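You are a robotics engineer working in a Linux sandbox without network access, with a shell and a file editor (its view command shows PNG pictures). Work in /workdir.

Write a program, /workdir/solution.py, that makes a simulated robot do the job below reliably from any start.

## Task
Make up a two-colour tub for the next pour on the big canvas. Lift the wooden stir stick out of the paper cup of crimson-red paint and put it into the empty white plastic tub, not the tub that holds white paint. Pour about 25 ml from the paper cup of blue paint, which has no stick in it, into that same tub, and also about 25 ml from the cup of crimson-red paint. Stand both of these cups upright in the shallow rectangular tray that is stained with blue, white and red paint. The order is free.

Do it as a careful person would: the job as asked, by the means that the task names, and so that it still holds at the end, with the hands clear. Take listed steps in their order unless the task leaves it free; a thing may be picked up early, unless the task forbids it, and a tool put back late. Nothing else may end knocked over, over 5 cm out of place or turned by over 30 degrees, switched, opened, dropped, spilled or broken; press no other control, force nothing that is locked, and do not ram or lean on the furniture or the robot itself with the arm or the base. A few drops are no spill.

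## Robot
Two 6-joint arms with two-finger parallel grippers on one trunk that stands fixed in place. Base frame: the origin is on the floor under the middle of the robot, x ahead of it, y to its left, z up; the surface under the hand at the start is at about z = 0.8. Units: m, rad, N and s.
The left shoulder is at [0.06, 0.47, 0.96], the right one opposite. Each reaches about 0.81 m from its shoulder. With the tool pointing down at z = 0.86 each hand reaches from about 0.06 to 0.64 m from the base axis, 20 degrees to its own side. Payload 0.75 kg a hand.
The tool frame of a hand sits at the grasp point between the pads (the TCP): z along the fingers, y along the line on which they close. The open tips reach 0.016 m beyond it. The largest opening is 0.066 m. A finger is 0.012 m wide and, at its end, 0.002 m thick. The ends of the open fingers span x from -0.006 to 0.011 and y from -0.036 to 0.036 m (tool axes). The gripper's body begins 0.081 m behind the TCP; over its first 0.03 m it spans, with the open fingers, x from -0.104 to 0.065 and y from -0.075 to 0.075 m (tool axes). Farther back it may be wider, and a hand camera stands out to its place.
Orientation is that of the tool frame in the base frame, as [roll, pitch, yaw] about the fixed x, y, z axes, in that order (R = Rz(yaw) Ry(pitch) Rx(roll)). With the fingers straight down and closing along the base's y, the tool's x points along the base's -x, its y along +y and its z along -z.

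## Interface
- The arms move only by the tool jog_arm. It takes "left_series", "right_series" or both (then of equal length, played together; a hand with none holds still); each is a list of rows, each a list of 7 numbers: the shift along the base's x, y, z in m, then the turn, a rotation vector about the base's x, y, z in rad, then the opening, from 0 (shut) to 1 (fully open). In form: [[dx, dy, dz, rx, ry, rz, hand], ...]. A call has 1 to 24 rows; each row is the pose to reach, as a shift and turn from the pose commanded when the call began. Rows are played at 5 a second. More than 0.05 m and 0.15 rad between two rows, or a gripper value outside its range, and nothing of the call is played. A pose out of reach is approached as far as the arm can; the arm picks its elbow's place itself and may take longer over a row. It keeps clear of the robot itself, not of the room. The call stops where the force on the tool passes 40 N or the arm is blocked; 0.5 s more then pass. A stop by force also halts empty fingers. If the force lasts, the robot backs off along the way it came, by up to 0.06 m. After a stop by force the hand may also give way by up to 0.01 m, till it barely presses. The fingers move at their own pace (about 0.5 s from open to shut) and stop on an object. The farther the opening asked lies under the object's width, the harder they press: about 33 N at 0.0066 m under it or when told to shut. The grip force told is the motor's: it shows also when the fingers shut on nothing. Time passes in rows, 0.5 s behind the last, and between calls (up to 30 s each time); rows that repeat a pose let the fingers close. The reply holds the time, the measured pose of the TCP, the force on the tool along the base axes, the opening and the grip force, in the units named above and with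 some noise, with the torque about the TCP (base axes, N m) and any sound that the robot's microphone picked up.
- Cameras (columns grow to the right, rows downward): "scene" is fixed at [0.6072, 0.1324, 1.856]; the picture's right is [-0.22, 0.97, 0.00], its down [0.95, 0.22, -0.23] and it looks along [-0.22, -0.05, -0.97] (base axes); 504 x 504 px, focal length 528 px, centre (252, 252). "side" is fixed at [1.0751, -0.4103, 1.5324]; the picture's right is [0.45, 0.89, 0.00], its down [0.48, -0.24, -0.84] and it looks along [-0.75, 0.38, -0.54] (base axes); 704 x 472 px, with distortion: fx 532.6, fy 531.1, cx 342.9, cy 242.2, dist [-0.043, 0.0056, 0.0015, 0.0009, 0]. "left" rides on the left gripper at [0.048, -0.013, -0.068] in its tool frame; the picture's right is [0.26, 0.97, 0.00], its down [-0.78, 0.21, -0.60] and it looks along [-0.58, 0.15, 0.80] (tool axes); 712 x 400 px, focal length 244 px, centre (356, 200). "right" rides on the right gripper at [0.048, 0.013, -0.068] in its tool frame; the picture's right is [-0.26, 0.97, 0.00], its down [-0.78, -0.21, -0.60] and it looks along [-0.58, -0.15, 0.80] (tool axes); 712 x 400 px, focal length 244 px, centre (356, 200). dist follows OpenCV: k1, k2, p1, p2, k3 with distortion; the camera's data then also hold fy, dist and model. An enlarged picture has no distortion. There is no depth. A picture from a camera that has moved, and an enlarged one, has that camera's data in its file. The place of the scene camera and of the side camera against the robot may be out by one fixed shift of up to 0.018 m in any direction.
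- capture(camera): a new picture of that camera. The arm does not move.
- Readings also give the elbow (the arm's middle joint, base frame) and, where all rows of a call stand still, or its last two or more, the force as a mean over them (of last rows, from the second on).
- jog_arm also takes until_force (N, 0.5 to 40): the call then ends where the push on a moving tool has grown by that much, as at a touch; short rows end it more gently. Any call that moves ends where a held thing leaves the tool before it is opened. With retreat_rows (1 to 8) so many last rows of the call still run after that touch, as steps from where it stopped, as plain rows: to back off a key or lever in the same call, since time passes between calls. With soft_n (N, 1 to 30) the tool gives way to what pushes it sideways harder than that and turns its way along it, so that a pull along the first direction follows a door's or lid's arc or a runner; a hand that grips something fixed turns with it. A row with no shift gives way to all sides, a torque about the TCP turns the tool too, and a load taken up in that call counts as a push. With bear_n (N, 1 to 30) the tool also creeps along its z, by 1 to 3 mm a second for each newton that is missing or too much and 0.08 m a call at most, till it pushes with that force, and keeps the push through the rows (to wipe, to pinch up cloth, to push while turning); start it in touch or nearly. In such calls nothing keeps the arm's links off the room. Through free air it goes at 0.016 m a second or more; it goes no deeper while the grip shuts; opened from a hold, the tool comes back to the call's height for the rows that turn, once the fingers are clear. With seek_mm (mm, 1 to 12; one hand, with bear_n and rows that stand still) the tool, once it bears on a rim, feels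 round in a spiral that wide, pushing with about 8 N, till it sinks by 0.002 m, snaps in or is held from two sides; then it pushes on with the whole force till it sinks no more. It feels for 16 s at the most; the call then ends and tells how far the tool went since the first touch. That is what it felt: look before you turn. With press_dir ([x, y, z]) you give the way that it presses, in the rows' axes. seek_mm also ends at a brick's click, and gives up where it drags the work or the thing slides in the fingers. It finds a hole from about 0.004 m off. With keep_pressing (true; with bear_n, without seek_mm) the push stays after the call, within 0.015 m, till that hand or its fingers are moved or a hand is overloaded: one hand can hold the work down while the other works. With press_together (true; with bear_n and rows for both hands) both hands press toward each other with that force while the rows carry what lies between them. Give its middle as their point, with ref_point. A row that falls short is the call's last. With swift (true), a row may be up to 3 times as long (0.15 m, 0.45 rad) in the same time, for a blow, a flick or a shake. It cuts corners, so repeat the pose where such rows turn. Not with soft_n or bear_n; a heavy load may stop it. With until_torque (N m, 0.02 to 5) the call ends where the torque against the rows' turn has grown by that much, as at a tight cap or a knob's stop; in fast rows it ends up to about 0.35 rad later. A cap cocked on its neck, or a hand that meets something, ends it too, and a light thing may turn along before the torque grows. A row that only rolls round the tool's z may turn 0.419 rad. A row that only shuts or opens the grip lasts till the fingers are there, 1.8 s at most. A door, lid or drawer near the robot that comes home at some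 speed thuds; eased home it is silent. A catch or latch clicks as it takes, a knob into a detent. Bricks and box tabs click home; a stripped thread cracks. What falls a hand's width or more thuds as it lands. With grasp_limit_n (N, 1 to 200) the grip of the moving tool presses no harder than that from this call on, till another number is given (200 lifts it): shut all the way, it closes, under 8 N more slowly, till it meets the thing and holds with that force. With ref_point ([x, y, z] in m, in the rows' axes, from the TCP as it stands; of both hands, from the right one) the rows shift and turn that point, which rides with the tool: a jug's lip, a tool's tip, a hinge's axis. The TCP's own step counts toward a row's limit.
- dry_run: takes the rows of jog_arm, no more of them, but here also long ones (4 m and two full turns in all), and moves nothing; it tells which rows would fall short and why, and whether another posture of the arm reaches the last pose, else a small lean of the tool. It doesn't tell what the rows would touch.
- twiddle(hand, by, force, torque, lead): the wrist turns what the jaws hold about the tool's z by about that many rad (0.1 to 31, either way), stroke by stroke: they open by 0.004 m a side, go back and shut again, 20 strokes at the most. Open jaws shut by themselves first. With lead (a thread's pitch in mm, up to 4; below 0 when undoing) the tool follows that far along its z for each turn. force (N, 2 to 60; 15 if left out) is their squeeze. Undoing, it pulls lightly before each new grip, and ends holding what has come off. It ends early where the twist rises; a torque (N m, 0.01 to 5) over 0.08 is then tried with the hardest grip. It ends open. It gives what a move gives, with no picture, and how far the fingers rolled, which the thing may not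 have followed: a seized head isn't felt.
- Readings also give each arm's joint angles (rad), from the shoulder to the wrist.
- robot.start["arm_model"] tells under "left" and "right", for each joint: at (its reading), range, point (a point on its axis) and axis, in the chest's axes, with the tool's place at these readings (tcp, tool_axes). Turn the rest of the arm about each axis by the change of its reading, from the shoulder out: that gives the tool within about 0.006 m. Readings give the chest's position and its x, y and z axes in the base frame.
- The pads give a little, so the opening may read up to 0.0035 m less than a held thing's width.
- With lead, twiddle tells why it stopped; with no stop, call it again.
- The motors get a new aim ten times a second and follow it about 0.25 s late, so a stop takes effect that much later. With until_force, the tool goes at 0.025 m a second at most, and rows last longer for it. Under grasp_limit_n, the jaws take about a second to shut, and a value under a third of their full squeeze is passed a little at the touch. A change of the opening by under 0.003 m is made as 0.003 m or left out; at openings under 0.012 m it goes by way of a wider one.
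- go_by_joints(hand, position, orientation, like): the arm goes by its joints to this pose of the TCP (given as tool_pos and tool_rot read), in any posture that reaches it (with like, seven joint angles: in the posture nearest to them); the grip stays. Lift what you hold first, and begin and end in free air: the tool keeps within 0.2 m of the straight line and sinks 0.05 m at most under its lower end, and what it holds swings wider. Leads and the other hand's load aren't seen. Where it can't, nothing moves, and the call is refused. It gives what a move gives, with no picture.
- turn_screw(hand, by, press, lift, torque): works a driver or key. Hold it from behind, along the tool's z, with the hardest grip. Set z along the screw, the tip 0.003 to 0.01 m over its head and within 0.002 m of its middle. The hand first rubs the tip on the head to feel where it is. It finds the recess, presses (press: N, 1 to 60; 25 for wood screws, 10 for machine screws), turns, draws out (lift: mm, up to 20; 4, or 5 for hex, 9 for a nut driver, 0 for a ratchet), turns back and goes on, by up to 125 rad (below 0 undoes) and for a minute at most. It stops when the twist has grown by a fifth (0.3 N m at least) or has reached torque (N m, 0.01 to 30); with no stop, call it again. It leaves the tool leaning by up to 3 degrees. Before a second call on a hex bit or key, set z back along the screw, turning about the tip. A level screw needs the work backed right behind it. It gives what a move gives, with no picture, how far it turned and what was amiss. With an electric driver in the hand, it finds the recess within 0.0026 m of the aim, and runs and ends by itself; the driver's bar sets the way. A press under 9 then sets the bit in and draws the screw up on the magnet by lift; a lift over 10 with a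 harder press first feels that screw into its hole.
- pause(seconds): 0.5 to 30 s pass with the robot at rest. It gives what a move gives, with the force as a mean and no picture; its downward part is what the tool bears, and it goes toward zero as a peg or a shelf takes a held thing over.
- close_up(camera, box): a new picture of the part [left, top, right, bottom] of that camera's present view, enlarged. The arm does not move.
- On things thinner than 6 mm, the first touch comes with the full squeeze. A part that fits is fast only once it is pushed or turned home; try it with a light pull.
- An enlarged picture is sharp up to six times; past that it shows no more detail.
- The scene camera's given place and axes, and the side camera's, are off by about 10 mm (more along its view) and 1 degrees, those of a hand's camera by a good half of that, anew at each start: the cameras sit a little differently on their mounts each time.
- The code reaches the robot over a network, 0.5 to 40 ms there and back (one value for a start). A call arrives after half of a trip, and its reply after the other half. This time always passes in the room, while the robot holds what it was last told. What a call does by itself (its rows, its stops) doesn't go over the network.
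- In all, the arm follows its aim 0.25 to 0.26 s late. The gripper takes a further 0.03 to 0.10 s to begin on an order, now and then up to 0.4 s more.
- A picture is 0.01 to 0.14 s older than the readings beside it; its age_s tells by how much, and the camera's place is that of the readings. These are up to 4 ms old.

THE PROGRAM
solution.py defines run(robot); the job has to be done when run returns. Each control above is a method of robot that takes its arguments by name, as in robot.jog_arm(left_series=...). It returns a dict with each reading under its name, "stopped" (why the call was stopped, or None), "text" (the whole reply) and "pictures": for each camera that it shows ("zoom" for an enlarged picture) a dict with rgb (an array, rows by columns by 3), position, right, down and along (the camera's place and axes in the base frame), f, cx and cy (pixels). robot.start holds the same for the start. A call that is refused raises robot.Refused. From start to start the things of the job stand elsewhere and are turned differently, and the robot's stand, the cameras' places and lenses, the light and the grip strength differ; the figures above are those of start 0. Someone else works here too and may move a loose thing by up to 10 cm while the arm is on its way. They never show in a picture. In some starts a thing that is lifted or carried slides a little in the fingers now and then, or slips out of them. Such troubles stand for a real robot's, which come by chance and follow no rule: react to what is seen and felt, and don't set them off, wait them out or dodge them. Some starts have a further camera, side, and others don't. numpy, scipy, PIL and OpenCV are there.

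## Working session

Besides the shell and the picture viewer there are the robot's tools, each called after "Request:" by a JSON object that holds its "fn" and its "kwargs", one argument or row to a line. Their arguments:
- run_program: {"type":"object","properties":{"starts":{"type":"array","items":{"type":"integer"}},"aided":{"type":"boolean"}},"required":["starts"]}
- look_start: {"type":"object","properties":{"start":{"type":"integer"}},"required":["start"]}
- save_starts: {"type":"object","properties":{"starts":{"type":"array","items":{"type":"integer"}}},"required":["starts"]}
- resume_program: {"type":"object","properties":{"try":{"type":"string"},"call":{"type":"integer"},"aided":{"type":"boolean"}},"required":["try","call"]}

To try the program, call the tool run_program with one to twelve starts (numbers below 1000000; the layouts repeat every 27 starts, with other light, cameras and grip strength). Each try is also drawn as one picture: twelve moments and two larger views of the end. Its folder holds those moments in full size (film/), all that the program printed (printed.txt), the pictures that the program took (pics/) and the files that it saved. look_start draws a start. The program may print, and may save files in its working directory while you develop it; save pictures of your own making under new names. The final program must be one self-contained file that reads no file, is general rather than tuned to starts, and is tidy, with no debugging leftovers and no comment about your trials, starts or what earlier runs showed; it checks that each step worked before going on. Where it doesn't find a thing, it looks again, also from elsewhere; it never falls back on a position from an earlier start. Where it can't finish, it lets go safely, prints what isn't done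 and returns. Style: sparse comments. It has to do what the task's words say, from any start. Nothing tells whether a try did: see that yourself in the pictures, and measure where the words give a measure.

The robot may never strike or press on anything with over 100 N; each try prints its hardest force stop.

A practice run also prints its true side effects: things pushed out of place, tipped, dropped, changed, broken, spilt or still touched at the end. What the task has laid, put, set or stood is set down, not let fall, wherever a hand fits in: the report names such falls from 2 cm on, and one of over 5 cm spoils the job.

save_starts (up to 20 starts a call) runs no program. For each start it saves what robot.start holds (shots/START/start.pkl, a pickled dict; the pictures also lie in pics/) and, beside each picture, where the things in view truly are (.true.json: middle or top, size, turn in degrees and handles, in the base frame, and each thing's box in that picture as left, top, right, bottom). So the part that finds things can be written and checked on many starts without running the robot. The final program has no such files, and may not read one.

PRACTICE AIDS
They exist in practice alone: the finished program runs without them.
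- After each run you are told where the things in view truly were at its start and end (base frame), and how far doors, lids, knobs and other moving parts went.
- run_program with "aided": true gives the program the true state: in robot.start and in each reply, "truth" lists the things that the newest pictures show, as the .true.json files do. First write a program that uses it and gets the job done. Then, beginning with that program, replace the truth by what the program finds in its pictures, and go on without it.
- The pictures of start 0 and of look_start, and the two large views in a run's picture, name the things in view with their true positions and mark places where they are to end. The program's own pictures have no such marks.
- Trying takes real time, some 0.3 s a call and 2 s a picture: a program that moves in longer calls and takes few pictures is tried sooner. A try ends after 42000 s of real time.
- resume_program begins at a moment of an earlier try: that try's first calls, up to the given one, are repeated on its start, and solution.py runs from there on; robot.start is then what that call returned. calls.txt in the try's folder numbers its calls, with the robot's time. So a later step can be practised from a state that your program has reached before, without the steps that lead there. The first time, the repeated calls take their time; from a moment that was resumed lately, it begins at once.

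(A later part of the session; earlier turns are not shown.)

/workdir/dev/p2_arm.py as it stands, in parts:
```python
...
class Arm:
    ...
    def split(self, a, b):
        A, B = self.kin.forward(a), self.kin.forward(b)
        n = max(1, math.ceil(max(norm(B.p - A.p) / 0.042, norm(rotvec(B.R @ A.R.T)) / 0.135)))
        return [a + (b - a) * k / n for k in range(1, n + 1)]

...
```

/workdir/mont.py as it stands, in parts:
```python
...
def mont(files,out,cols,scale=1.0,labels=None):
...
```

Request:
{"fn": "run_program", "kwargs": {
  "starts": [297,298,300,302,304,307,310,313,316,319,321,322]
}}

```text
start 297: the program ran to its end; ended at 415 s after 182 calls; force stops 0; side effects: none; picture: runs/038_start297/film.png
truly, at the start (base frame, m): magenta stir stick middle [0.675, 0.238, 0.867], turned 148.0 degrees; used mixing tub middle [0.38, 0.211, 0.854], turned -11.0 degrees; blue paint cup middle [0.462, -0.049, 0.839], turned -48.0 degrees; drip tray middle [0.52, 0.15, 0.811], turned 90.0 degrees; magenta paint cup middle [0.693, 0.227, 0.839], turned 90.0 degrees; blue stir stick middle [0.39, -0.15, 0.801], turned 90.0 degrees; airbrush trigger middle [0.512, 0.315, 0.811], slid to -0.0 (shut 0.0, open 0.003); airbrush middle [0.522, 0.342, 0.808], turned 179.0 degrees
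truly, at the end (base frame, m): magenta stir stick middle [0.37, 0.213, 0.861], turned 146.0 degrees; used mixing tub middle [0.38, 0.211, 0.854], turned -11.0 degrees; blue paint cup middle [0.525, 0.107, 0.843], turned -102.0 degrees; drip tray middle [0.52, 0.15, 0.811], turned 90.0 degrees; magenta paint cup middle [0.527, 0.198, 0.843], turned -8.0 degrees; white stir stick middle [0.427, -0.441, 0.861], turned 109.0 degrees; white paint tub middle [0.43, -0.45, 0.854], turned 90.0 degrees; white paint bottle cap middle [0.368, -0.87, 0.951], turned 130.0 degrees; white paint bottle middle [0.368, -0.87, 0.878], turned 130.0 degrees
truly, parts that move: airbrush trigger slides from 0 (shut) to 3 (open) mm: -0 at the start, -0 to -0 on the way, -0 at the end
blue cup: 26.3 ml poured
crimson cup: 29.7 ml poured
Done.

start 298: the program ran to its end; ended at 481 s after 213 calls; force stops 0; side effects: none; picture: runs/038_start298/film.png
truly, at the start (base frame, m): magenta stir stick middle [0.675, 0.238, 0.867], turned 148.0 degrees; used mixing tub middle [0.363, 0.124, 0.854], turned 66.0 degrees; blue paint cup middle [0.397, -0.014, 0.839], turned 158.0 degrees; drip tray middle [0.52, 0.15, 0.811], turned 90.0 degrees; magenta paint cup middle [0.693, 0.227, 0.839], turned 90.0 degrees; white stir stick middle [0.427, -0.441, 0.861], turned 109.0 degrees; white paint tub middle [0.43, -0.45, 0.854], turned 90.0 degrees; white paint bottle cap middle [0.368, -0.87, 0.951], turned 130.0 degrees
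truly, at the end (base frame, m): magenta stir stick middle [0.358, 0.132, 0.861], turned 127.0 degrees; used mixing tub middle [0.363, 0.124, 0.854], turned 66.0 degrees; blue paint cup middle [0.528, 0.109, 0.843], turned -159.0 degrees; drip tray middle [0.52, 0.15, 0.811], turned 90.0 degrees; magenta paint cup middle [0.523, 0.196, 0.843], turned 84.0 degrees; white stir stick middle [0.427, -0.441, 0.861], turned 109.0 degrees; white paint tub middle [0.43, -0.45, 0.854], turned 90.0 degrees; white paint bottle cap middle [0.368, -0.87, 0.951], turned 130.0 degrees
truly, parts that move: airbrush trigger slides from 0 (shut) to 3 (open) mm: -0 at the start, -0 to -0 on the way, -0 at the end
blue cup: 20.8 ml poured
crimson cup: 28.7 ml poured
Done.

start 300: the program ran to its end; ended at 435 s after 197 calls; force stops 0; side effects: none; picture: runs/038_start300/film.png
truly, at the start (base frame, m): magenta stir stick middle [0.675, 0.238, 0.867], turned 148.0 degrees; used mixing tub middle [0.341, 0.05, 0.854], turned -179.0 degrees; blue paint cup middle [0.516, -0.021, 0.839], turned 10.0 degrees; drip tray middle [0.52, 0.15, 0.811], turned 90.0 degrees; magenta paint cup middle [0.693, 0.227, 0.839], turned 90.0 degrees; blue stir stick middle [0.39, -0.15, 0.801], turned 90.0 degrees
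truly, at the end (base frame, m): magenta stir stick middle [0.339, 0.059, 0.861], turned 122.0 degrees; used mixing tub middle [0.341, 0.05, 0.854], turned -179.0 degrees; blue paint cup middle [0.531, 0.108, 0.843], turned 34.0 degrees; drip tray middle [0.523, 0.146, 0.811], turned 90.0 degrees; magenta paint cup middle [0.533, 0.2, 0.843], turned 84.0 degrees; white paint bottle cap middle [0.368, -0.87, 0.951], turned 130.0 degrees; white paint bottle middle [0.368, -0.87, 0.878], turned 130.0 degrees
truly, parts that move: airbrush trigger slides from 0 (shut) to 3 (open) mm: -0 at the start, -0 to -0 on the way, -0 at the end
blue cup: 21.6 ml poured
crimson cup: 22.7 ml poured
Done.

start 302: the program ran to its end; ended at 522 s after 228 calls; force stops 0; side effects: none; picture: runs/038_start302/film.png
truly, at the start (base frame, m): magenta stir stick middle [0.675, 0.188, 0.867], turned 148.0 degrees; used mixing tub middle [0.349, 0.062, 0.854], turned 168.0 degrees; blue paint cup middle [0.536, -0.097, 0.839], turned -114.0 degrees; drip tray middle [0.52, 0.1, 0.811], turned 90.0 degrees; magenta paint cup middle [0.693, 0.177, 0.839], turned 90.0 degrees; blue stir stick middle [0.39, -0.2, 0.801], turned 90.0 degrees; airbrush trigger middle [0.512, 0.265, 0.811], slid to -0.0 (shut 0.0, open 0.003); airbrush middle [0.522, 0.292, 0.808], turned 179.0 degrees
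truly, at the end (base frame, m): magenta stir stick middle [0.343, 0.069, 0.861], turned 123.0 degrees; used mixing tub middle [0.349, 0.062, 0.854], turned 168.0 degrees; blue paint cup middle [0.516, 0.063, 0.843], turned -128.0 degrees; drip tray middle [0.52, 0.1, 0.811], turned 90.0 degrees; magenta paint cup middle [0.531, 0.154, 0.843], turned 72.0 degrees; white paint tub middle [0.43, -0.5, 0.854], turned 90.0 degrees; white paint bottle cap middle [0.368, -0.92, 0.951], turned 130.0 degrees
truly, parts that move: airbrush trigger slides from 0 (shut) to 3 (open) mm: -0 at the start, -0 to -0 on the way, -0 at the end
blue cup: 26.8 ml poured
crimson cup: 24.4 ml poured
Done.

start 304: the program ran to its end; ended at 459 s after 176 calls; force stops 0; side effects: none; picture: runs/038_start304/film.png
truly, at the start (base frame, m): magenta stir stick middle [0.675, 0.238, 0.867], turned 148.0 degrees; used mixing tub middle [0.341, 0.171, 0.854], turned 162.0 degrees; blue paint cup middle [0.377, -0.016, 0.839], turned -176.0 degrees; drip tray middle [0.52, 0.15, 0.811], turned 90.0 degrees; magenta paint cup middle [0.693, 0.227, 0.839], turned 90.0 degrees; white stir stick middle [0.427, -0.441, 0.861], turned 109.0 degrees; white paint tub middle [0.43, -0.45, 0.854], turned 90.0 degrees; airbrush middle [0.522, 0.342, 0.808], turned 179.0 degrees; upturned paper cup middle [0.654, 0.122, 0.839], turned -50.0 degrees
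truly, at the end (base frame, m): magenta stir stick middle [0.332, 0.175, 0.862], turned 132.0 degrees; used mixing tub middle [0.341, 0.171, 0.854], turned 162.0 degrees; blue paint cup middle [0.521, 0.108, 0.843], turned -132.0 degrees; drip tray middle [0.52, 0.15, 0.811], turned 90.0 degrees; magenta paint cup middle [0.525, 0.191, 0.843], turned 59.0 degrees; white stir stick middle [0.427, -0.441, 0.861], turned 109.0 degrees; white paint tub middle [0.43, -0.45, 0.854], turned 90.0 degrees; white paint bottle cap middle [0.368, -0.87, 0.951], turned 130.0 degrees; white paint bottle middle [0.368, -0.87, 0.878], turned 130.0 degrees
truly, parts that move: airbrush trigger slides from 0 (shut) to 3 (open) mm: -0 at the start, -0 to -0 on the way, -0 at the end
blue cup: 25.8 ml poured
crimson cup: 20.5 ml poured
Done.

start 307: the program ran to its end; ended at 392 s after 170 calls; force stops 0; side effects: none; picture: runs/038_start307/film.png
truly, at the start (base frame, m): magenta stir stick middle [0.675, 0.238, 0.867], turned 148.0 degrees; used mixing tub middle [0.344, 0.172, 0.854], turned -101.0 degrees; blue paint cup middle [0.425, -0.004, 0.839], turned -23.0 degrees; drip tray middle [0.506, 0.154, 0.811], turned 93.0 degrees; magenta paint cup middle [0.693, 0.227, 0.839], turned 90.0 degrees; white stir stick middle [0.427, -0.441, 0.861], turned 109.0 degrees; airbrush middle [0.522, 0.342, 0.808], turned 179.0 degrees; white paint tub middle [0.43, -0.45, 0.854], turned 90.0 degrees; airbrush trigger middle [0.512, 0.315, 0.811], slid to -0.0 (shut 0.0, open 0.003)
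truly, at the end (base frame, m): magenta stir stick middle [0.335, 0.175, 0.862], turned 134.0 degrees; used mixing tub middle [0.344, 0.172, 0.854], turned -101.0 degrees; blue paint cup middle [0.51, 0.107, 0.843], turned -13.0 degrees; drip tray middle [0.506, 0.154, 0.811], turned 93.0 degrees; magenta paint cup middle [0.508, 0.195, 0.843], turned 22.0 degrees; white stir stick middle [0.427, -0.441, 0.861], turned 109.0 degrees; white paint tub middle [0.43, -0.45, 0.854], turned 90.0 degrees; white paint bottle cap middle [0.368, -0.87, 0.951], turned 130.0 degrees; white paint bottle middle [0.368, -0.87, 0.878], turned 130.0 degrees
truly, parts that move: airbrush trigger slides from 0 (shut) to 3 (open) mm: -0 at the start, -0 to -0 on the way, -0 at the end
the blue cup does not sit well in the fingers
blue cup: 24.4 ml poured
crimson cup: 28.4 ml poured
Done.

start 310: the program ran to its end; ended at 544 s after 224 calls; force stops 0; side effects: none; picture: runs/038_start310/film.png
truly, at the start (base frame, m): magenta stir stick middle [0.675, 0.238, 0.867], turned 148.0 degrees; used mixing tub middle [0.357, 0.134, 0.854], turned -134.0 degrees; blue paint cup middle [0.522, -0.017, 0.839], turned 45.0 degrees; drip tray middle [0.52, 0.15, 0.811], turned 90.0 degrees; magenta paint cup middle [0.693, 0.227, 0.839], turned 90.0 degrees; blue stir stick middle [0.39, -0.15, 0.801], turned 90.0 degrees; airbrush trigger middle [0.512, 0.315, 0.811], slid to -0.0 (shut 0.0, open 0.003); airbrush middle [0.522, 0.342, 0.808], turned 179.0 degrees
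truly, at the end (base frame, m): magenta stir stick middle [0.351, 0.14, 0.861], turned 131.0 degrees; used mixing tub middle [0.357, 0.134, 0.854], turned -134.0 degrees; blue paint cup middle [0.522, 0.102, 0.843], turned 0.0 degrees; drip tray middle [0.521, 0.149, 0.811], turned 90.0 degrees; magenta paint cup middle [0.521, 0.193, 0.843], turned 58.0 degrees; white paint tub middle [0.43, -0.45, 0.854], turned 90.0 degrees; white paint bottle cap middle [0.368, -0.87, 0.951], turned 130.0 degrees; white paint bottle middle [0.368, -0.87, 0.878], turned 130.0 degrees
truly, parts that move: airbrush trigger slides from 0 (shut) to 3 (open) mm: -0 at the start, -0 to -0 on the way, -0 at the end
blue cup: 20.7 ml poured
the left arm was stopped: stopped in row 6 (left hand): the held thing left the tool; the commanded pose is now the measured one
crimson cup: 35.1 ml poured
Not done: pouring about 25 ml from the crimson cup (it gave 35 ml)

start 313: the program ran to its end; ended at 460 s after 201 calls; force stops 1, the hardest at 40 N; side effects: none; picture: runs/038_start313/film.png
truly, at the start (base frame, m): magenta stir stick middle [0.675, 0.288, 0.867], turned 148.0 degrees; used mixing tub middle [0.375, 0.256, 0.854], turned 102.0 degrees; blue paint cup middle [0.498, 0.052, 0.839], turned -99.0 degrees; drip tray middle [0.52, 0.2, 0.811], turned 90.0 degrees; magenta paint cup middle [0.693, 0.277, 0.839], turned 90.0 degrees; white stir stick middle [0.427, -0.391, 0.861], turned 109.0 degrees; white paint tub middle [0.43, -0.4, 0.854], turned 90.0 degrees; white paint bottle cap middle [0.368, -0.82, 0.951], turned 130.0 degrees
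truly, at the end (base frame, m): magenta stir stick middle [0.367, 0.26, 0.861], turned 151.0 degrees; used mixing tub middle [0.375, 0.256, 0.854], turned 103.0 degrees; blue paint cup middle [0.523, 0.158, 0.843], turned -172.0 degrees; drip tray middle [0.52, 0.2, 0.811], turned 90.0 degrees; magenta paint cup middle [0.525, 0.25, 0.843], turned -9.0 degrees; white paint bottle cap middle [0.368, -0.82, 0.951], turned 130.0 degrees; white stir stick middle [0.427, -0.391, 0.861], turned 109.0 degrees; white paint tub middle [0.43, -0.4, 0.854], turned 90.0 degrees; white paint bottle middle [0.368, -0.82, 0.878], turned 130.0 degrees; turquoise paint bottle cap middle [0.38, -0.902, 0.951], turned 116.0 degrees; airbrush middle [0.522, 0.392, 0.808], turned 179.0 degrees
truly, parts that move: airbrush trigger slides from 0 (shut) to 3 (open) mm: -0 at the start, -0 to -0 on the way, -0 at the end
blue cup: 24.4 ml poured
the tub is out of reach
the left arm was stopped: stopped in row 4 (left hand): the force on the tool passed its limit at 40 N (the readings are from after the stop); the commanded pose is now the measured one
the left arm cannot follow this path
crimson cup: 26.7 ml poured
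Done.

start 316: the program ran to its end; ended at 472 s after 190 calls; force stops 0; side effects: none; picture: runs/038_start316/film.png
truly, at the start (base frame, m): magenta stir stick middle [0.675, 0.238, 0.867], turned 148.0 degrees; used mixing tub middle [0.361, 0.096, 0.854], turned 28.0 degrees; blue paint cup middle [0.527, -0.111, 0.839], turned 149.0 degrees; drip tray middle [0.52, 0.15, 0.811], turned 90.0 degrees; magenta paint cup middle [0.693, 0.227, 0.839], turned 90.0 degrees; blue stir stick middle [0.39, -0.15, 0.801], turned 90.0 degrees; airbrush trigger middle [0.512, 0.315, 0.811], slid to -0.0 (shut 0.0, open 0.003); airbrush middle [0.522, 0.342, 0.808], turned 179.0 degrees
truly, at the end (base frame, m): magenta stir stick middle [0.355, 0.103, 0.861], turned 126.0 degrees; used mixing tub middle [0.361, 0.096, 0.854], turned 28.0 degrees; blue paint cup middle [0.525, 0.106, 0.843], turned 137.0 degrees; drip tray middle [0.522, 0.149, 0.811], turned 90.0 degrees; magenta paint cup middle [0.522, 0.193, 0.843], turned 77.0 degrees; white stir stick middle [0.427, -0.441, 0.861], turned 109.0 degrees; white paint tub middle [0.43, -0.45, 0.854], turned 90.0 degrees; white paint bottle cap middle [0.368, -0.87, 0.951], turned 130.0 degrees
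truly, parts that move: airbrush trigger slides from 0 (shut) to 3 (open) mm: -0 at the start, -0 to -0 on the way, -0 at the end
blue cup: 23.5 ml poured
crimson cup: 25.4 ml poured
Done.

start 319: the program ran to its end; ended at 426 s after 172 calls; force stops 0; side effects: none; picture: runs/038_start319/film.png
truly, at the start (base frame, m): magenta stir stick middle [0.675, 0.288, 0.867], turned 148.0 degrees; used mixing tub middle [0.346, 0.106, 0.854], turned 3.0 degrees; blue paint cup middle [0.54, 0.042, 0.839], turned -21.0 degrees; drip tray middle [0.52, 0.2, 0.811], turned 90.0 degrees; magenta paint cup middle [0.693, 0.277, 0.839], turned 90.0 degrees; blue stir stick middle [0.39, -0.1, 0.801], turned 90.0 degrees; airbrush trigger middle [0.512, 0.365, 0.811], slid to -0.0 (shut 0.0, open 0.003); airbrush middle [0.522, 0.392, 0.808], turned 179.0 degrees; upturned paper cup middle [0.654, 0.172, 0.839], turned -50.0 degrees; white stir stick middle [0.427, -0.391, 0.861], turned 109.0 degrees
truly, at the end (base frame, m): magenta stir stick middle [0.341, 0.113, 0.862], turned 121.0 degrees; used mixing tub middle [0.346, 0.106, 0.854], turned 3.0 degrees; blue paint cup middle [0.521, 0.154, 0.843], turned -41.0 degrees; drip tray middle [0.52, 0.2, 0.811], turned 90.0 degrees; magenta paint cup middle [0.523, 0.241, 0.843], turned 84.0 degrees; white paint bottle cap middle [0.368, -0.82, 0.951], turned 130.0 degrees; white stir stick middle [0.427, -0.391, 0.861], turned 109.0 degrees; white paint tub middle [0.43, -0.4, 0.854], turned 90.0 degrees; white paint bottle middle [0.368, -0.82, 0.878], turned 130.0 degrees; turquoise paint bottle cap middle [0.38, -0.902, 0.951], turned 116.0 degrees; airbrush middle [0.522, 0.392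, 0.808], turned 179.0 degrees
truly, parts that move: airbrush trigger slides from 0 (shut) to 3 (open) mm: -0 at the start, -0 to -0 on the way, -0 at the end
blue cup: 25.6 ml poured
crimson cup: 22.8 ml poured
Done.

start 321: the program ran to its end; ended at 471 s after 193 calls; force stops 0; side effects: none; picture: runs/038_start321/film.png
truly, at the start (base frame, m): magenta stir stick middle [0.675, 0.188, 0.867], turned 148.0 degrees; used mixing tub middle [0.371, 0.069, 0.854], turned -113.0 degrees; blue paint cup middle [0.503, -0.052, 0.839], turned -169.0 degrees; drip tray middle [0.521, 0.111, 0.811], turned 93.0 degrees; magenta paint cup middle [0.693, 0.177, 0.839], turned 90.0 degrees; airbrush middle [0.522, 0.292, 0.808], turned 179.0 degrees; blue stir stick middle [0.39, -0.2, 0.801], turned 90.0 degrees
truly, at the end (base frame, m): magenta stir stick middle [0.366, 0.077, 0.861], turned 130.0 degrees; used mixing tub middle [0.371, 0.069, 0.854], turned -113.0 degrees; blue paint cup middle [0.517, 0.07, 0.843], turned 160.0 degrees; drip tray middle [0.522, 0.11, 0.811], turned 93.0 degrees; magenta paint cup middle [0.516, 0.158, 0.843], turned 70.0 degrees; white stir stick middle [0.427, -0.491, 0.861], turned 109.0 degrees; white paint tub middle [0.43, -0.5, 0.854], turned 90.0 degrees; white paint bottle cap middle [0.368, -0.92, 0.951], turned 130.0 degrees
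truly, parts that move: airbrush trigger slides from 0 (shut) to 3 (open) mm: -0 at the start, -0 to -0 on the way, -0 at the end
blue cup: 26.8 ml poured
crimson cup: 23.5 ml poured
Done.

start 322: the program ran to its end; ended at 487 s after 215 calls; force stops 0; side effects: none; picture: runs/038_start322/film.png
truly, at the start (base frame, m): magenta stir stick middle [0.675, 0.238, 0.867], turned 148.0 degrees; used mixing tub middle [0.369, 0.076, 0.854], turned 4.0 degrees; blue paint cup middle [0.465, -0.067, 0.839], turned -4.0 degrees; drip tray middle [0.52, 0.15, 0.811], turned 90.0 degrees; magenta paint cup middle [0.693, 0.227, 0.839], turned 90.0 degrees; blue stir stick middle [0.39, -0.15, 0.801], turned 90.0 degrees
truly, at the end (base frame, m): magenta stir stick middle [0.364, 0.084, 0.861], turned 123.0 degrees; used mixing tub middle [0.369, 0.076, 0.854], turned 4.0 degrees; blue paint cup middle [0.524, 0.105, 0.843], turned -48.0 degrees; drip tray middle [0.52, 0.149, 0.811], turned 90.0 degrees; magenta paint cup middle [0.525, 0.19, 0.843], turned 87.0 degrees; white paint tub middle [0.43, -0.45, 0.854], turned 90.0 degrees; white paint bottle cap middle [0.368, -0.87, 0.951], turned 130.0 degrees
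truly, parts that move: airbrush trigger slides from 0 (shut) to 3 (open) mm: -0 at the start, -0 to -0 on the way, -0 at the end
blue cup: 20.4 ml poured
crimson cup: 29.1 ml poured
Done.
```

```bash
cd /workdir && cp solution.py /tmp/final_v2.py && ls runs/038_start310 runs/038_start310/pics | head -80 && cut -c1-200 runs/038_start310/calls.txt | sed -n 100,230p
```

```text
runs/038_start310:
calls.txt
film
film.png
pics
printed.txt
solution.py

runs/038_start310/pics:
000_left.json
000_left.png
000_right.json
000_right.png
000_scene.json
000_scene.png
000_side.json
000_side.png
002_left.json
002_left.png
005_right.json
005_right.png
006_scene.json
006_scene.png
009_left.json
009_left.png
011_left.json
011_left.png
014_left.json
014_left.png
017_scene.json
017_scene.png
018_zoom.json
018_zoom.png
021_left.json
021_left.png
024_left.json
024_left.png
032_left.json
032_left.png
038_left.json
038_left.png
040_left.json
040_left.png
041_left.json
041_left.png
051_left.json
051_left.png
054_scene.json
054_scene.png
055_zoom.json
055_zoom.png
060_left.json
060_left.png
063_left.json
063_left.png
071_zoom.json
071_zoom.png
074_zoom.json
074_zoom.png
076_left.json
076_left.png
079_zoom.json
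079_zoom.png
088_zoom.json
088_zoom.png
093_zoom.json
093_zoom.png
097_zoom.json
097_zoom.png
098_left.json
098_left.png
107_zoom.json
107_zoom.png
111_zoom.json
111_zoom.png
124_zoom.json
124_zoom.png
127_zoom.json
127_zoom.png
132_left.json
100 251.2 s pause
101 251.3 s close_up
102 255.1 s jog_arm
103 256.0 s jog_arm
104 261.3 s jog_arm
105 261.3 s capture
106 266.1 s jog_arm
107 266.1 s close_up
108 268.4 s jog_arm
109 269.4 s jog_arm
110 270.3 s jog_arm
111 272.2 s jog_arm
112 273.1 s jog_arm
113 275.3 s jog_arm
114 277.2 s jog_arm
115 279.8 s jog_arm
116 284.6 s jog_arm
117 284.6 s capture
118 289.7 s close_up
119 296.6 s jog_arm
120 296.7 s capture
121 300.1 s jog_arm
122 300.1 s capture
123 302.6 s jog_arm
124 304.5 s jog_arm
125 304.6 s close_up
126 307.8 s jog_arm
127 309.1 s jog_arm
128 311.4 s jog_arm
129 316.3 s jog_arm
130 316.4 s capture
131 321.4 s close_up
132 328.6 s jog_arm
133 328.6 s capture
134 332.0 s jog_arm
135 333.0 s jog_arm
136 333.9 s jog_arm
137 333.9 s capture
138 336.4 s jog_arm
139 337.3 s jog_arm
140 339.2 s jog_arm
141 339.3 s close_up
142 342.1 s jog_arm
143 342.2 s close_up
144 347.4 s jog_arm
145 347.5 s close_up
146 349.8 s jog_arm
147 351.7 s jog_arm
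148 353.4 s jog_arm
149 355.4 s jog_arm
150 357.7 s jog_arm
151 362.4 s jog_arm
152 362.4 s capture
153 367.6 s close_up
154 372.6 s jog_arm
155 372.6 s capture
156 376.3 s jog_arm
157 377.2 s jog_arm
158 378.2 s jog_arm
159 379.1 s jog_arm
160 379.1 s capture
161 381.6 s jog_arm
162 382.6 s jog_arm
163 383.6 s jog_arm
164 385.5 s jog_arm
165 385.6 s close_up
166 388.2 s jog_arm
167 388.3 s close_up
168 393.8 s jog_arm
169 393.8 s capture
170 396.6 s jog_arm
171 396.6 s close_up
172 397.7 s close_up
173 401.9 s jog_arm
174 402.9 s jog_arm
175 403.8 s jog_arm
176 404.7 s jog_arm
177 406.2 s pause
178 406.3 s close_up
179 409.9 s jog_arm
180 412.4 s jog_arm
181 414.9 s pause
182 415.0 s close_up
183 418.1 s jog_arm
184 420.6 s pause
185 420.7 s close_up
186 421.8 s capture
187 425.1 s jog_arm
188 439.6 s pause
189 441.5 s jog_arm
190 445.1 s pause
191 449.0 s jog_arm
192 455.5 s pause
193 455.6 s close_up
194 459.8 s jog_arm
195 460.7 s jog_arm
196 462.2 s pause
197 462.3 s close_up
198 466.0 s jog_arm
199 470.9 s jog_arm
200 472.9 s jog_arm
201 487.5 s pause
202 489.3 s jog_arm
203 492.8 s pause
204 496.9 s jog_arm
205 503.4 s pause
206 503.5 s close_up
207 507.6 s jog_arm
208 509.2 s pause
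209 509.2 s close_up
210 513.0 s jog_arm
211 513.9 s jog_arm
212 518.8 s jog_arm
213 518.8 s capture
214 523.6 s jog_arm
215 523.7 s close_up
216 526.0 s jog_arm
217 527.9 s jog_arm
218 528.8 s jog_arm
219 530.5 s jog_arm
220 532.5 s jog_arm
221 535.0 s jog_arm
222 539.3 s jog_arm
223 539.3 s capture
224 543.8 s close_up
```

View /workdir/runs/038_start310/film.png

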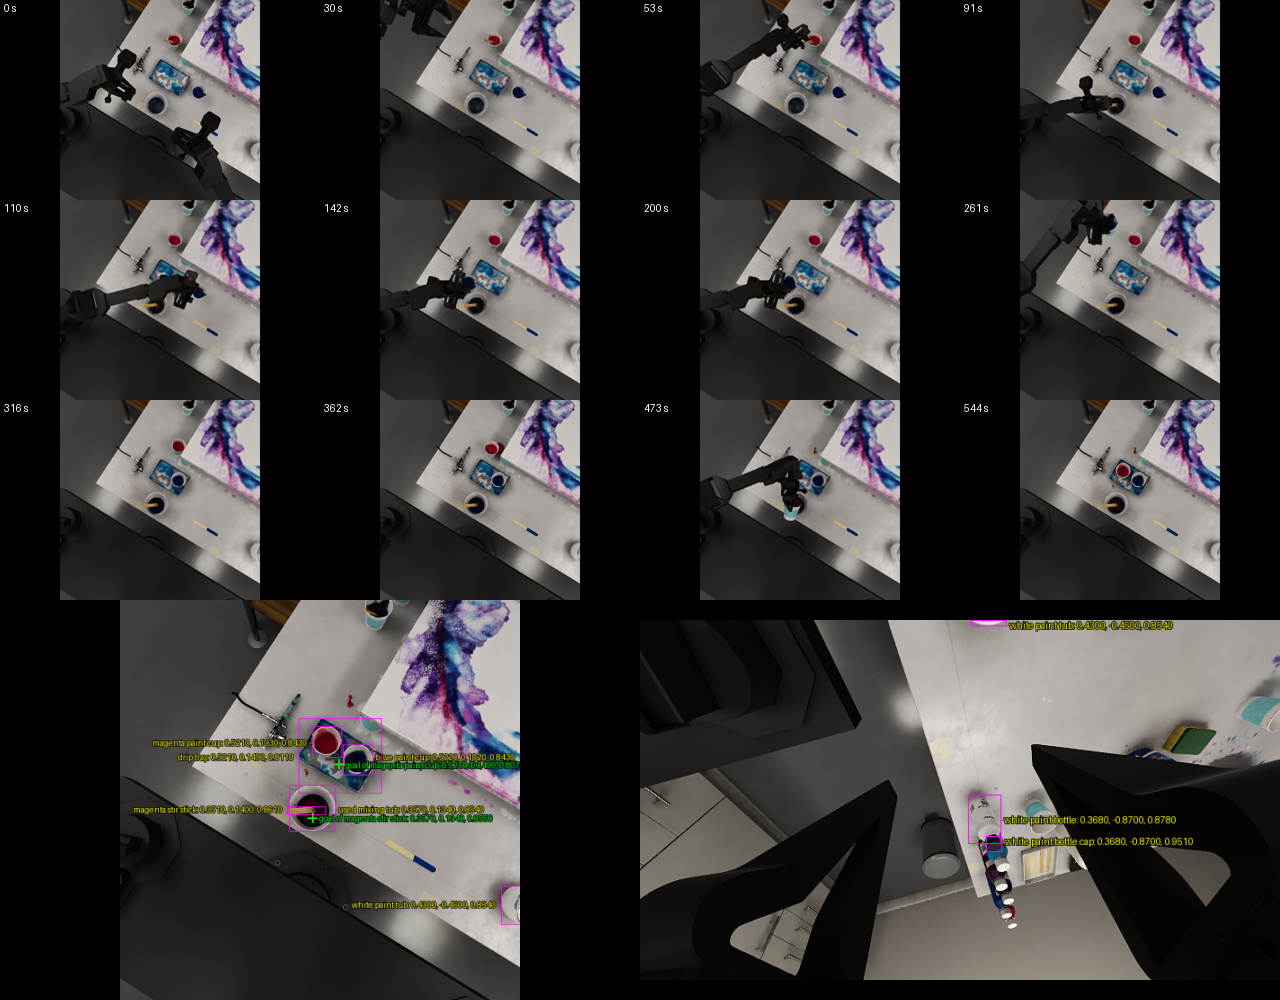

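```bash
cd /workdir && ls runs/038_start310/pics/*.png | sed 's/.*\///' | tail -42 | tr '\n' ' '; cat mont.py dev/pours.py; python - <<'E'
import glob,cv2,numpy as np
fs=sorted(glob.glob('runs/038_start310/pics/*.png'))[-38:]
ims=[]
for f in fs:
    im=cv2.imread(f); k=min(300/im.shape[1],220/im.shape[0]); im=cv2.resize(im,None,fx=k,fy=k,interpolation=cv2.INTER_AREA)
    c=np.zeros((220,300,3),np.uint8); c[:im.shape[0],:im.shape[1]]=im; cv2.putText(c,f.split('/')[-1][:-4],(2,14),0,.5,(0,255,0),1); ims.append(c)
while len(ims)%6: ims.append(ims[0]*0)
cv2.imwrite('/tmp/m.png',np.vstack([np.hstack(ims[i:i+6]) for i in range(0,len(ims),6)]))
E
```

```text
093_zoom.png 097_zoom.png 098_left.png 107_zoom.png 111_zoom.png 124_zoom.png 127_zoom.png 132_left.png 134_zoom.png 145_scene.png 146_zoom.png 148_left.png 151_left.png 154_zoom.png 160_scene.png 161_zoom.png 163_left.png 168_left.png 172_zoom.png 174_zoom.png 176_zoom.png 184_scene.png 185_zoom.png 187_left.png 192_left.png 198_zoom.png 200_zoom.png 202_left.png 204_zoom.png 205_zoom.png 212_zoom.png 216_zoom.png 219_zoom.png 220_left.png 229_zoom.png 233_zoom.png 244_zoom.png 247_zoom.png 251_left.png 253_zoom.png 262_scene.png 263_zoom.png import sys,cv2,numpy as np
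def mont(files,out,cols,scale=1.0,labels=None):
    ims=[cv2.imread(f) if isinstance(f,str) else f for f in files]
    ims=[cv2.resize(i,None,fx=scale,fy=scale,interpolation=cv2.INTER_AREA if scale<1 else cv2.INTER_CUBIC) for i in ims]
    h=max(i.shape[0] for i in ims);w=max(i.shape[1] for i in ims)
    rows=(len(ims)+cols-1)//cols
    M=np.zeros((rows*h,cols*w,3),np.uint8)
    for k,i in enumerate(ims):
        i=i.copy()
        if labels: cv2.putText(i,str(labels[k]),(4,16),0,0.55,(0,255,255),1,cv2.LINE_AA)
        M[(k//cols)*h:(k//cols)*h+i.shape[0],(k%cols)*w:(k%cols)*w+i.shape[1]]=i
    cv2.imwrite(out,M)
import sys,glob,json,os; sys.path.insert(0,'/workdir')
def calls(r):
    C=[l.split() for l in open(r+'/calls.txt') if l[0].isdigit()]
    C=[(int(c[0]),float(c[1]),c[3]) for c in C]
    Z=sorted(glob.glob(r+'/pics/*_zoom.png'))
    cu=[c[0] for c in C if c[2]=='close_up']
    assert len(cu)==len(Z),(r,len(cu),len(Z))
    return C,dict(zip(cu,Z))
def pours(r):
    C,Z=calls(r); out=[]
    for i,c in enumerate(C[:-1]):
        if c[2]=='pause' and 14<c[1]-C[i-1][1]<15 and C[i+1][2]=='close_up':
            if C[i-1][2]=='close_up' and out and out[-1]['calls'][-1]==C[i-1][0]: out[-1]['lips'].append(Z[C[i+1][0]]); out[-1]['calls'].append(C[i+1][0])
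            else: out.append(dict(lips=[Z[C[i+1][0]]],calls=[C[i+1][0]],i=i,before=[(x[2][0]+x[2][1],round(x[1]-y[1],1)) for x,y in zip(C[i-8:i],C[i-9:i-1])]))
    return out
def doses(r):
    """per cup: list of (upright close-up, gauge close-up), plus the measure close-ups"""
    C,Z=calls(r); P={p['calls'][0]:p for p in pours(r)}; out=[]
    for i,c in enumerate(C):
        if c[2]=='close_up' and C[i-1][2]=='pause':
            d=C[i-1][1]-C[i-2][1]
            if 1.3<d<1.8:
                if not any(0<c[0]-k<22 for k in P): out.append(dict(up=[],gauge=[],meas=[],lip=[]))
                out[-1]['up'].append(Z[max(k for k in Z if k<c[0])]); out[-1]['gauge'].append(Z[c[0]])
            elif 2.3<d<2.8: out[-1]['meas'].append(Z[c[0]])
        if c[0] in P: out[-1]['lip'].append(Z[c[0]])
    return out
```

View /tmp/m.png

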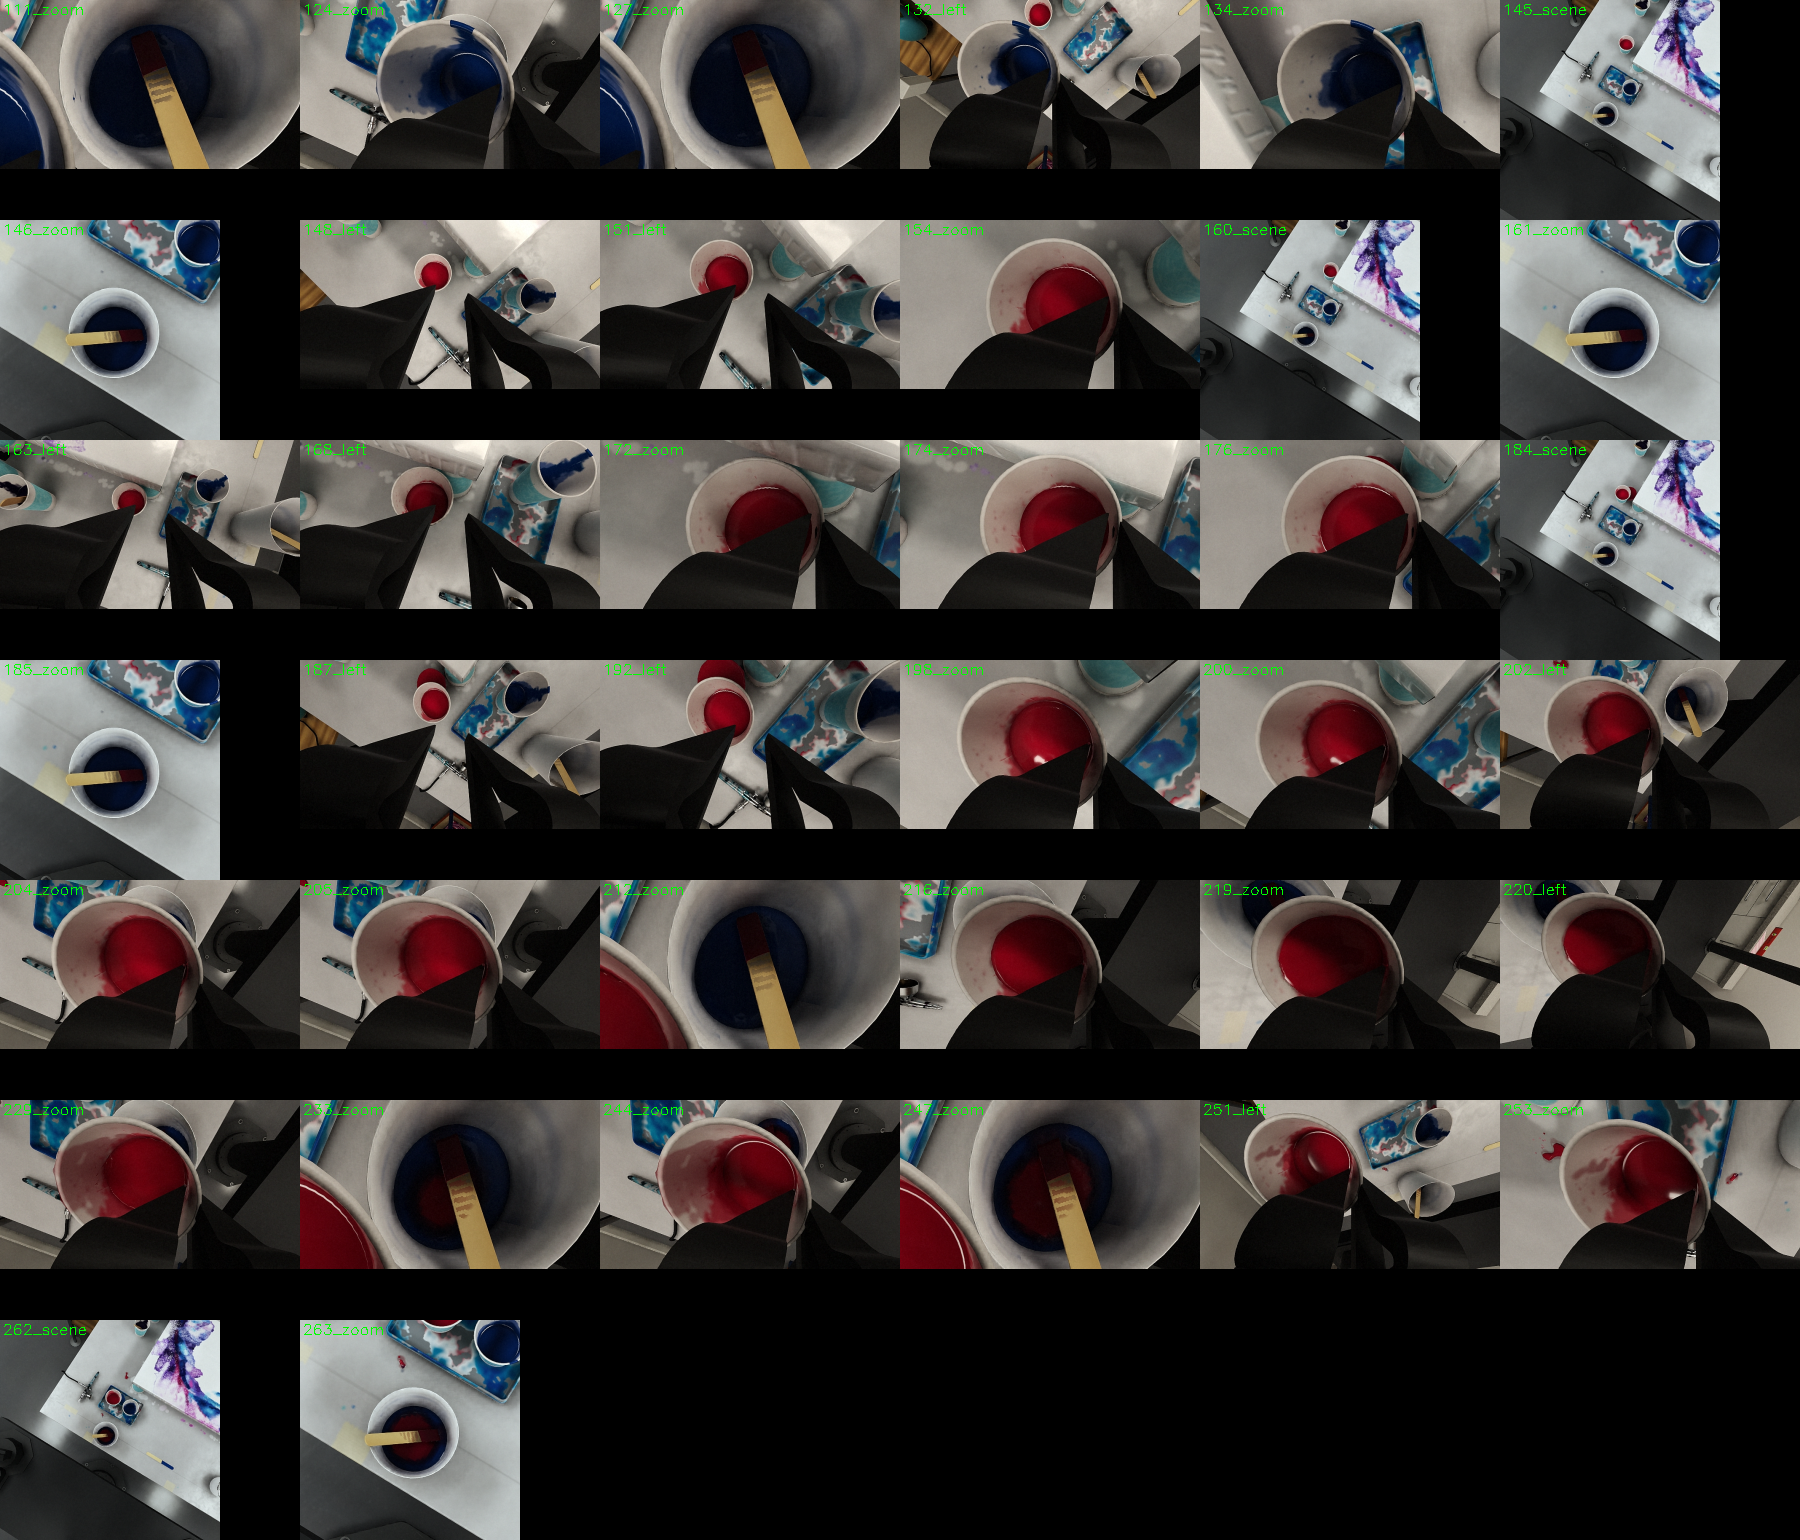

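```bash
cd /workdir && python - <<'E'
import cv2,numpy as np
from mont import mont
r='runs/038_start310/pics/'
n=['168_left','176_zoom','187_left','192_left','200_zoom','204_zoom','216_zoom','219_zoom','229_zoom','233_zoom','244_zoom','247_zoom']
ims=[]
for a in n:
    im=cv2.imread(r+a+'.png'); im=(np.clip(im/255*1.3,0,1)**.75*255).astype(np.uint8); ims.append(cv2.resize(im,(640,int(640*im.shape[0]/im.shape[1]))))
mont(ims,'/tmp/m.png',3,1.0,n)
E
```

```text
(no output)
```

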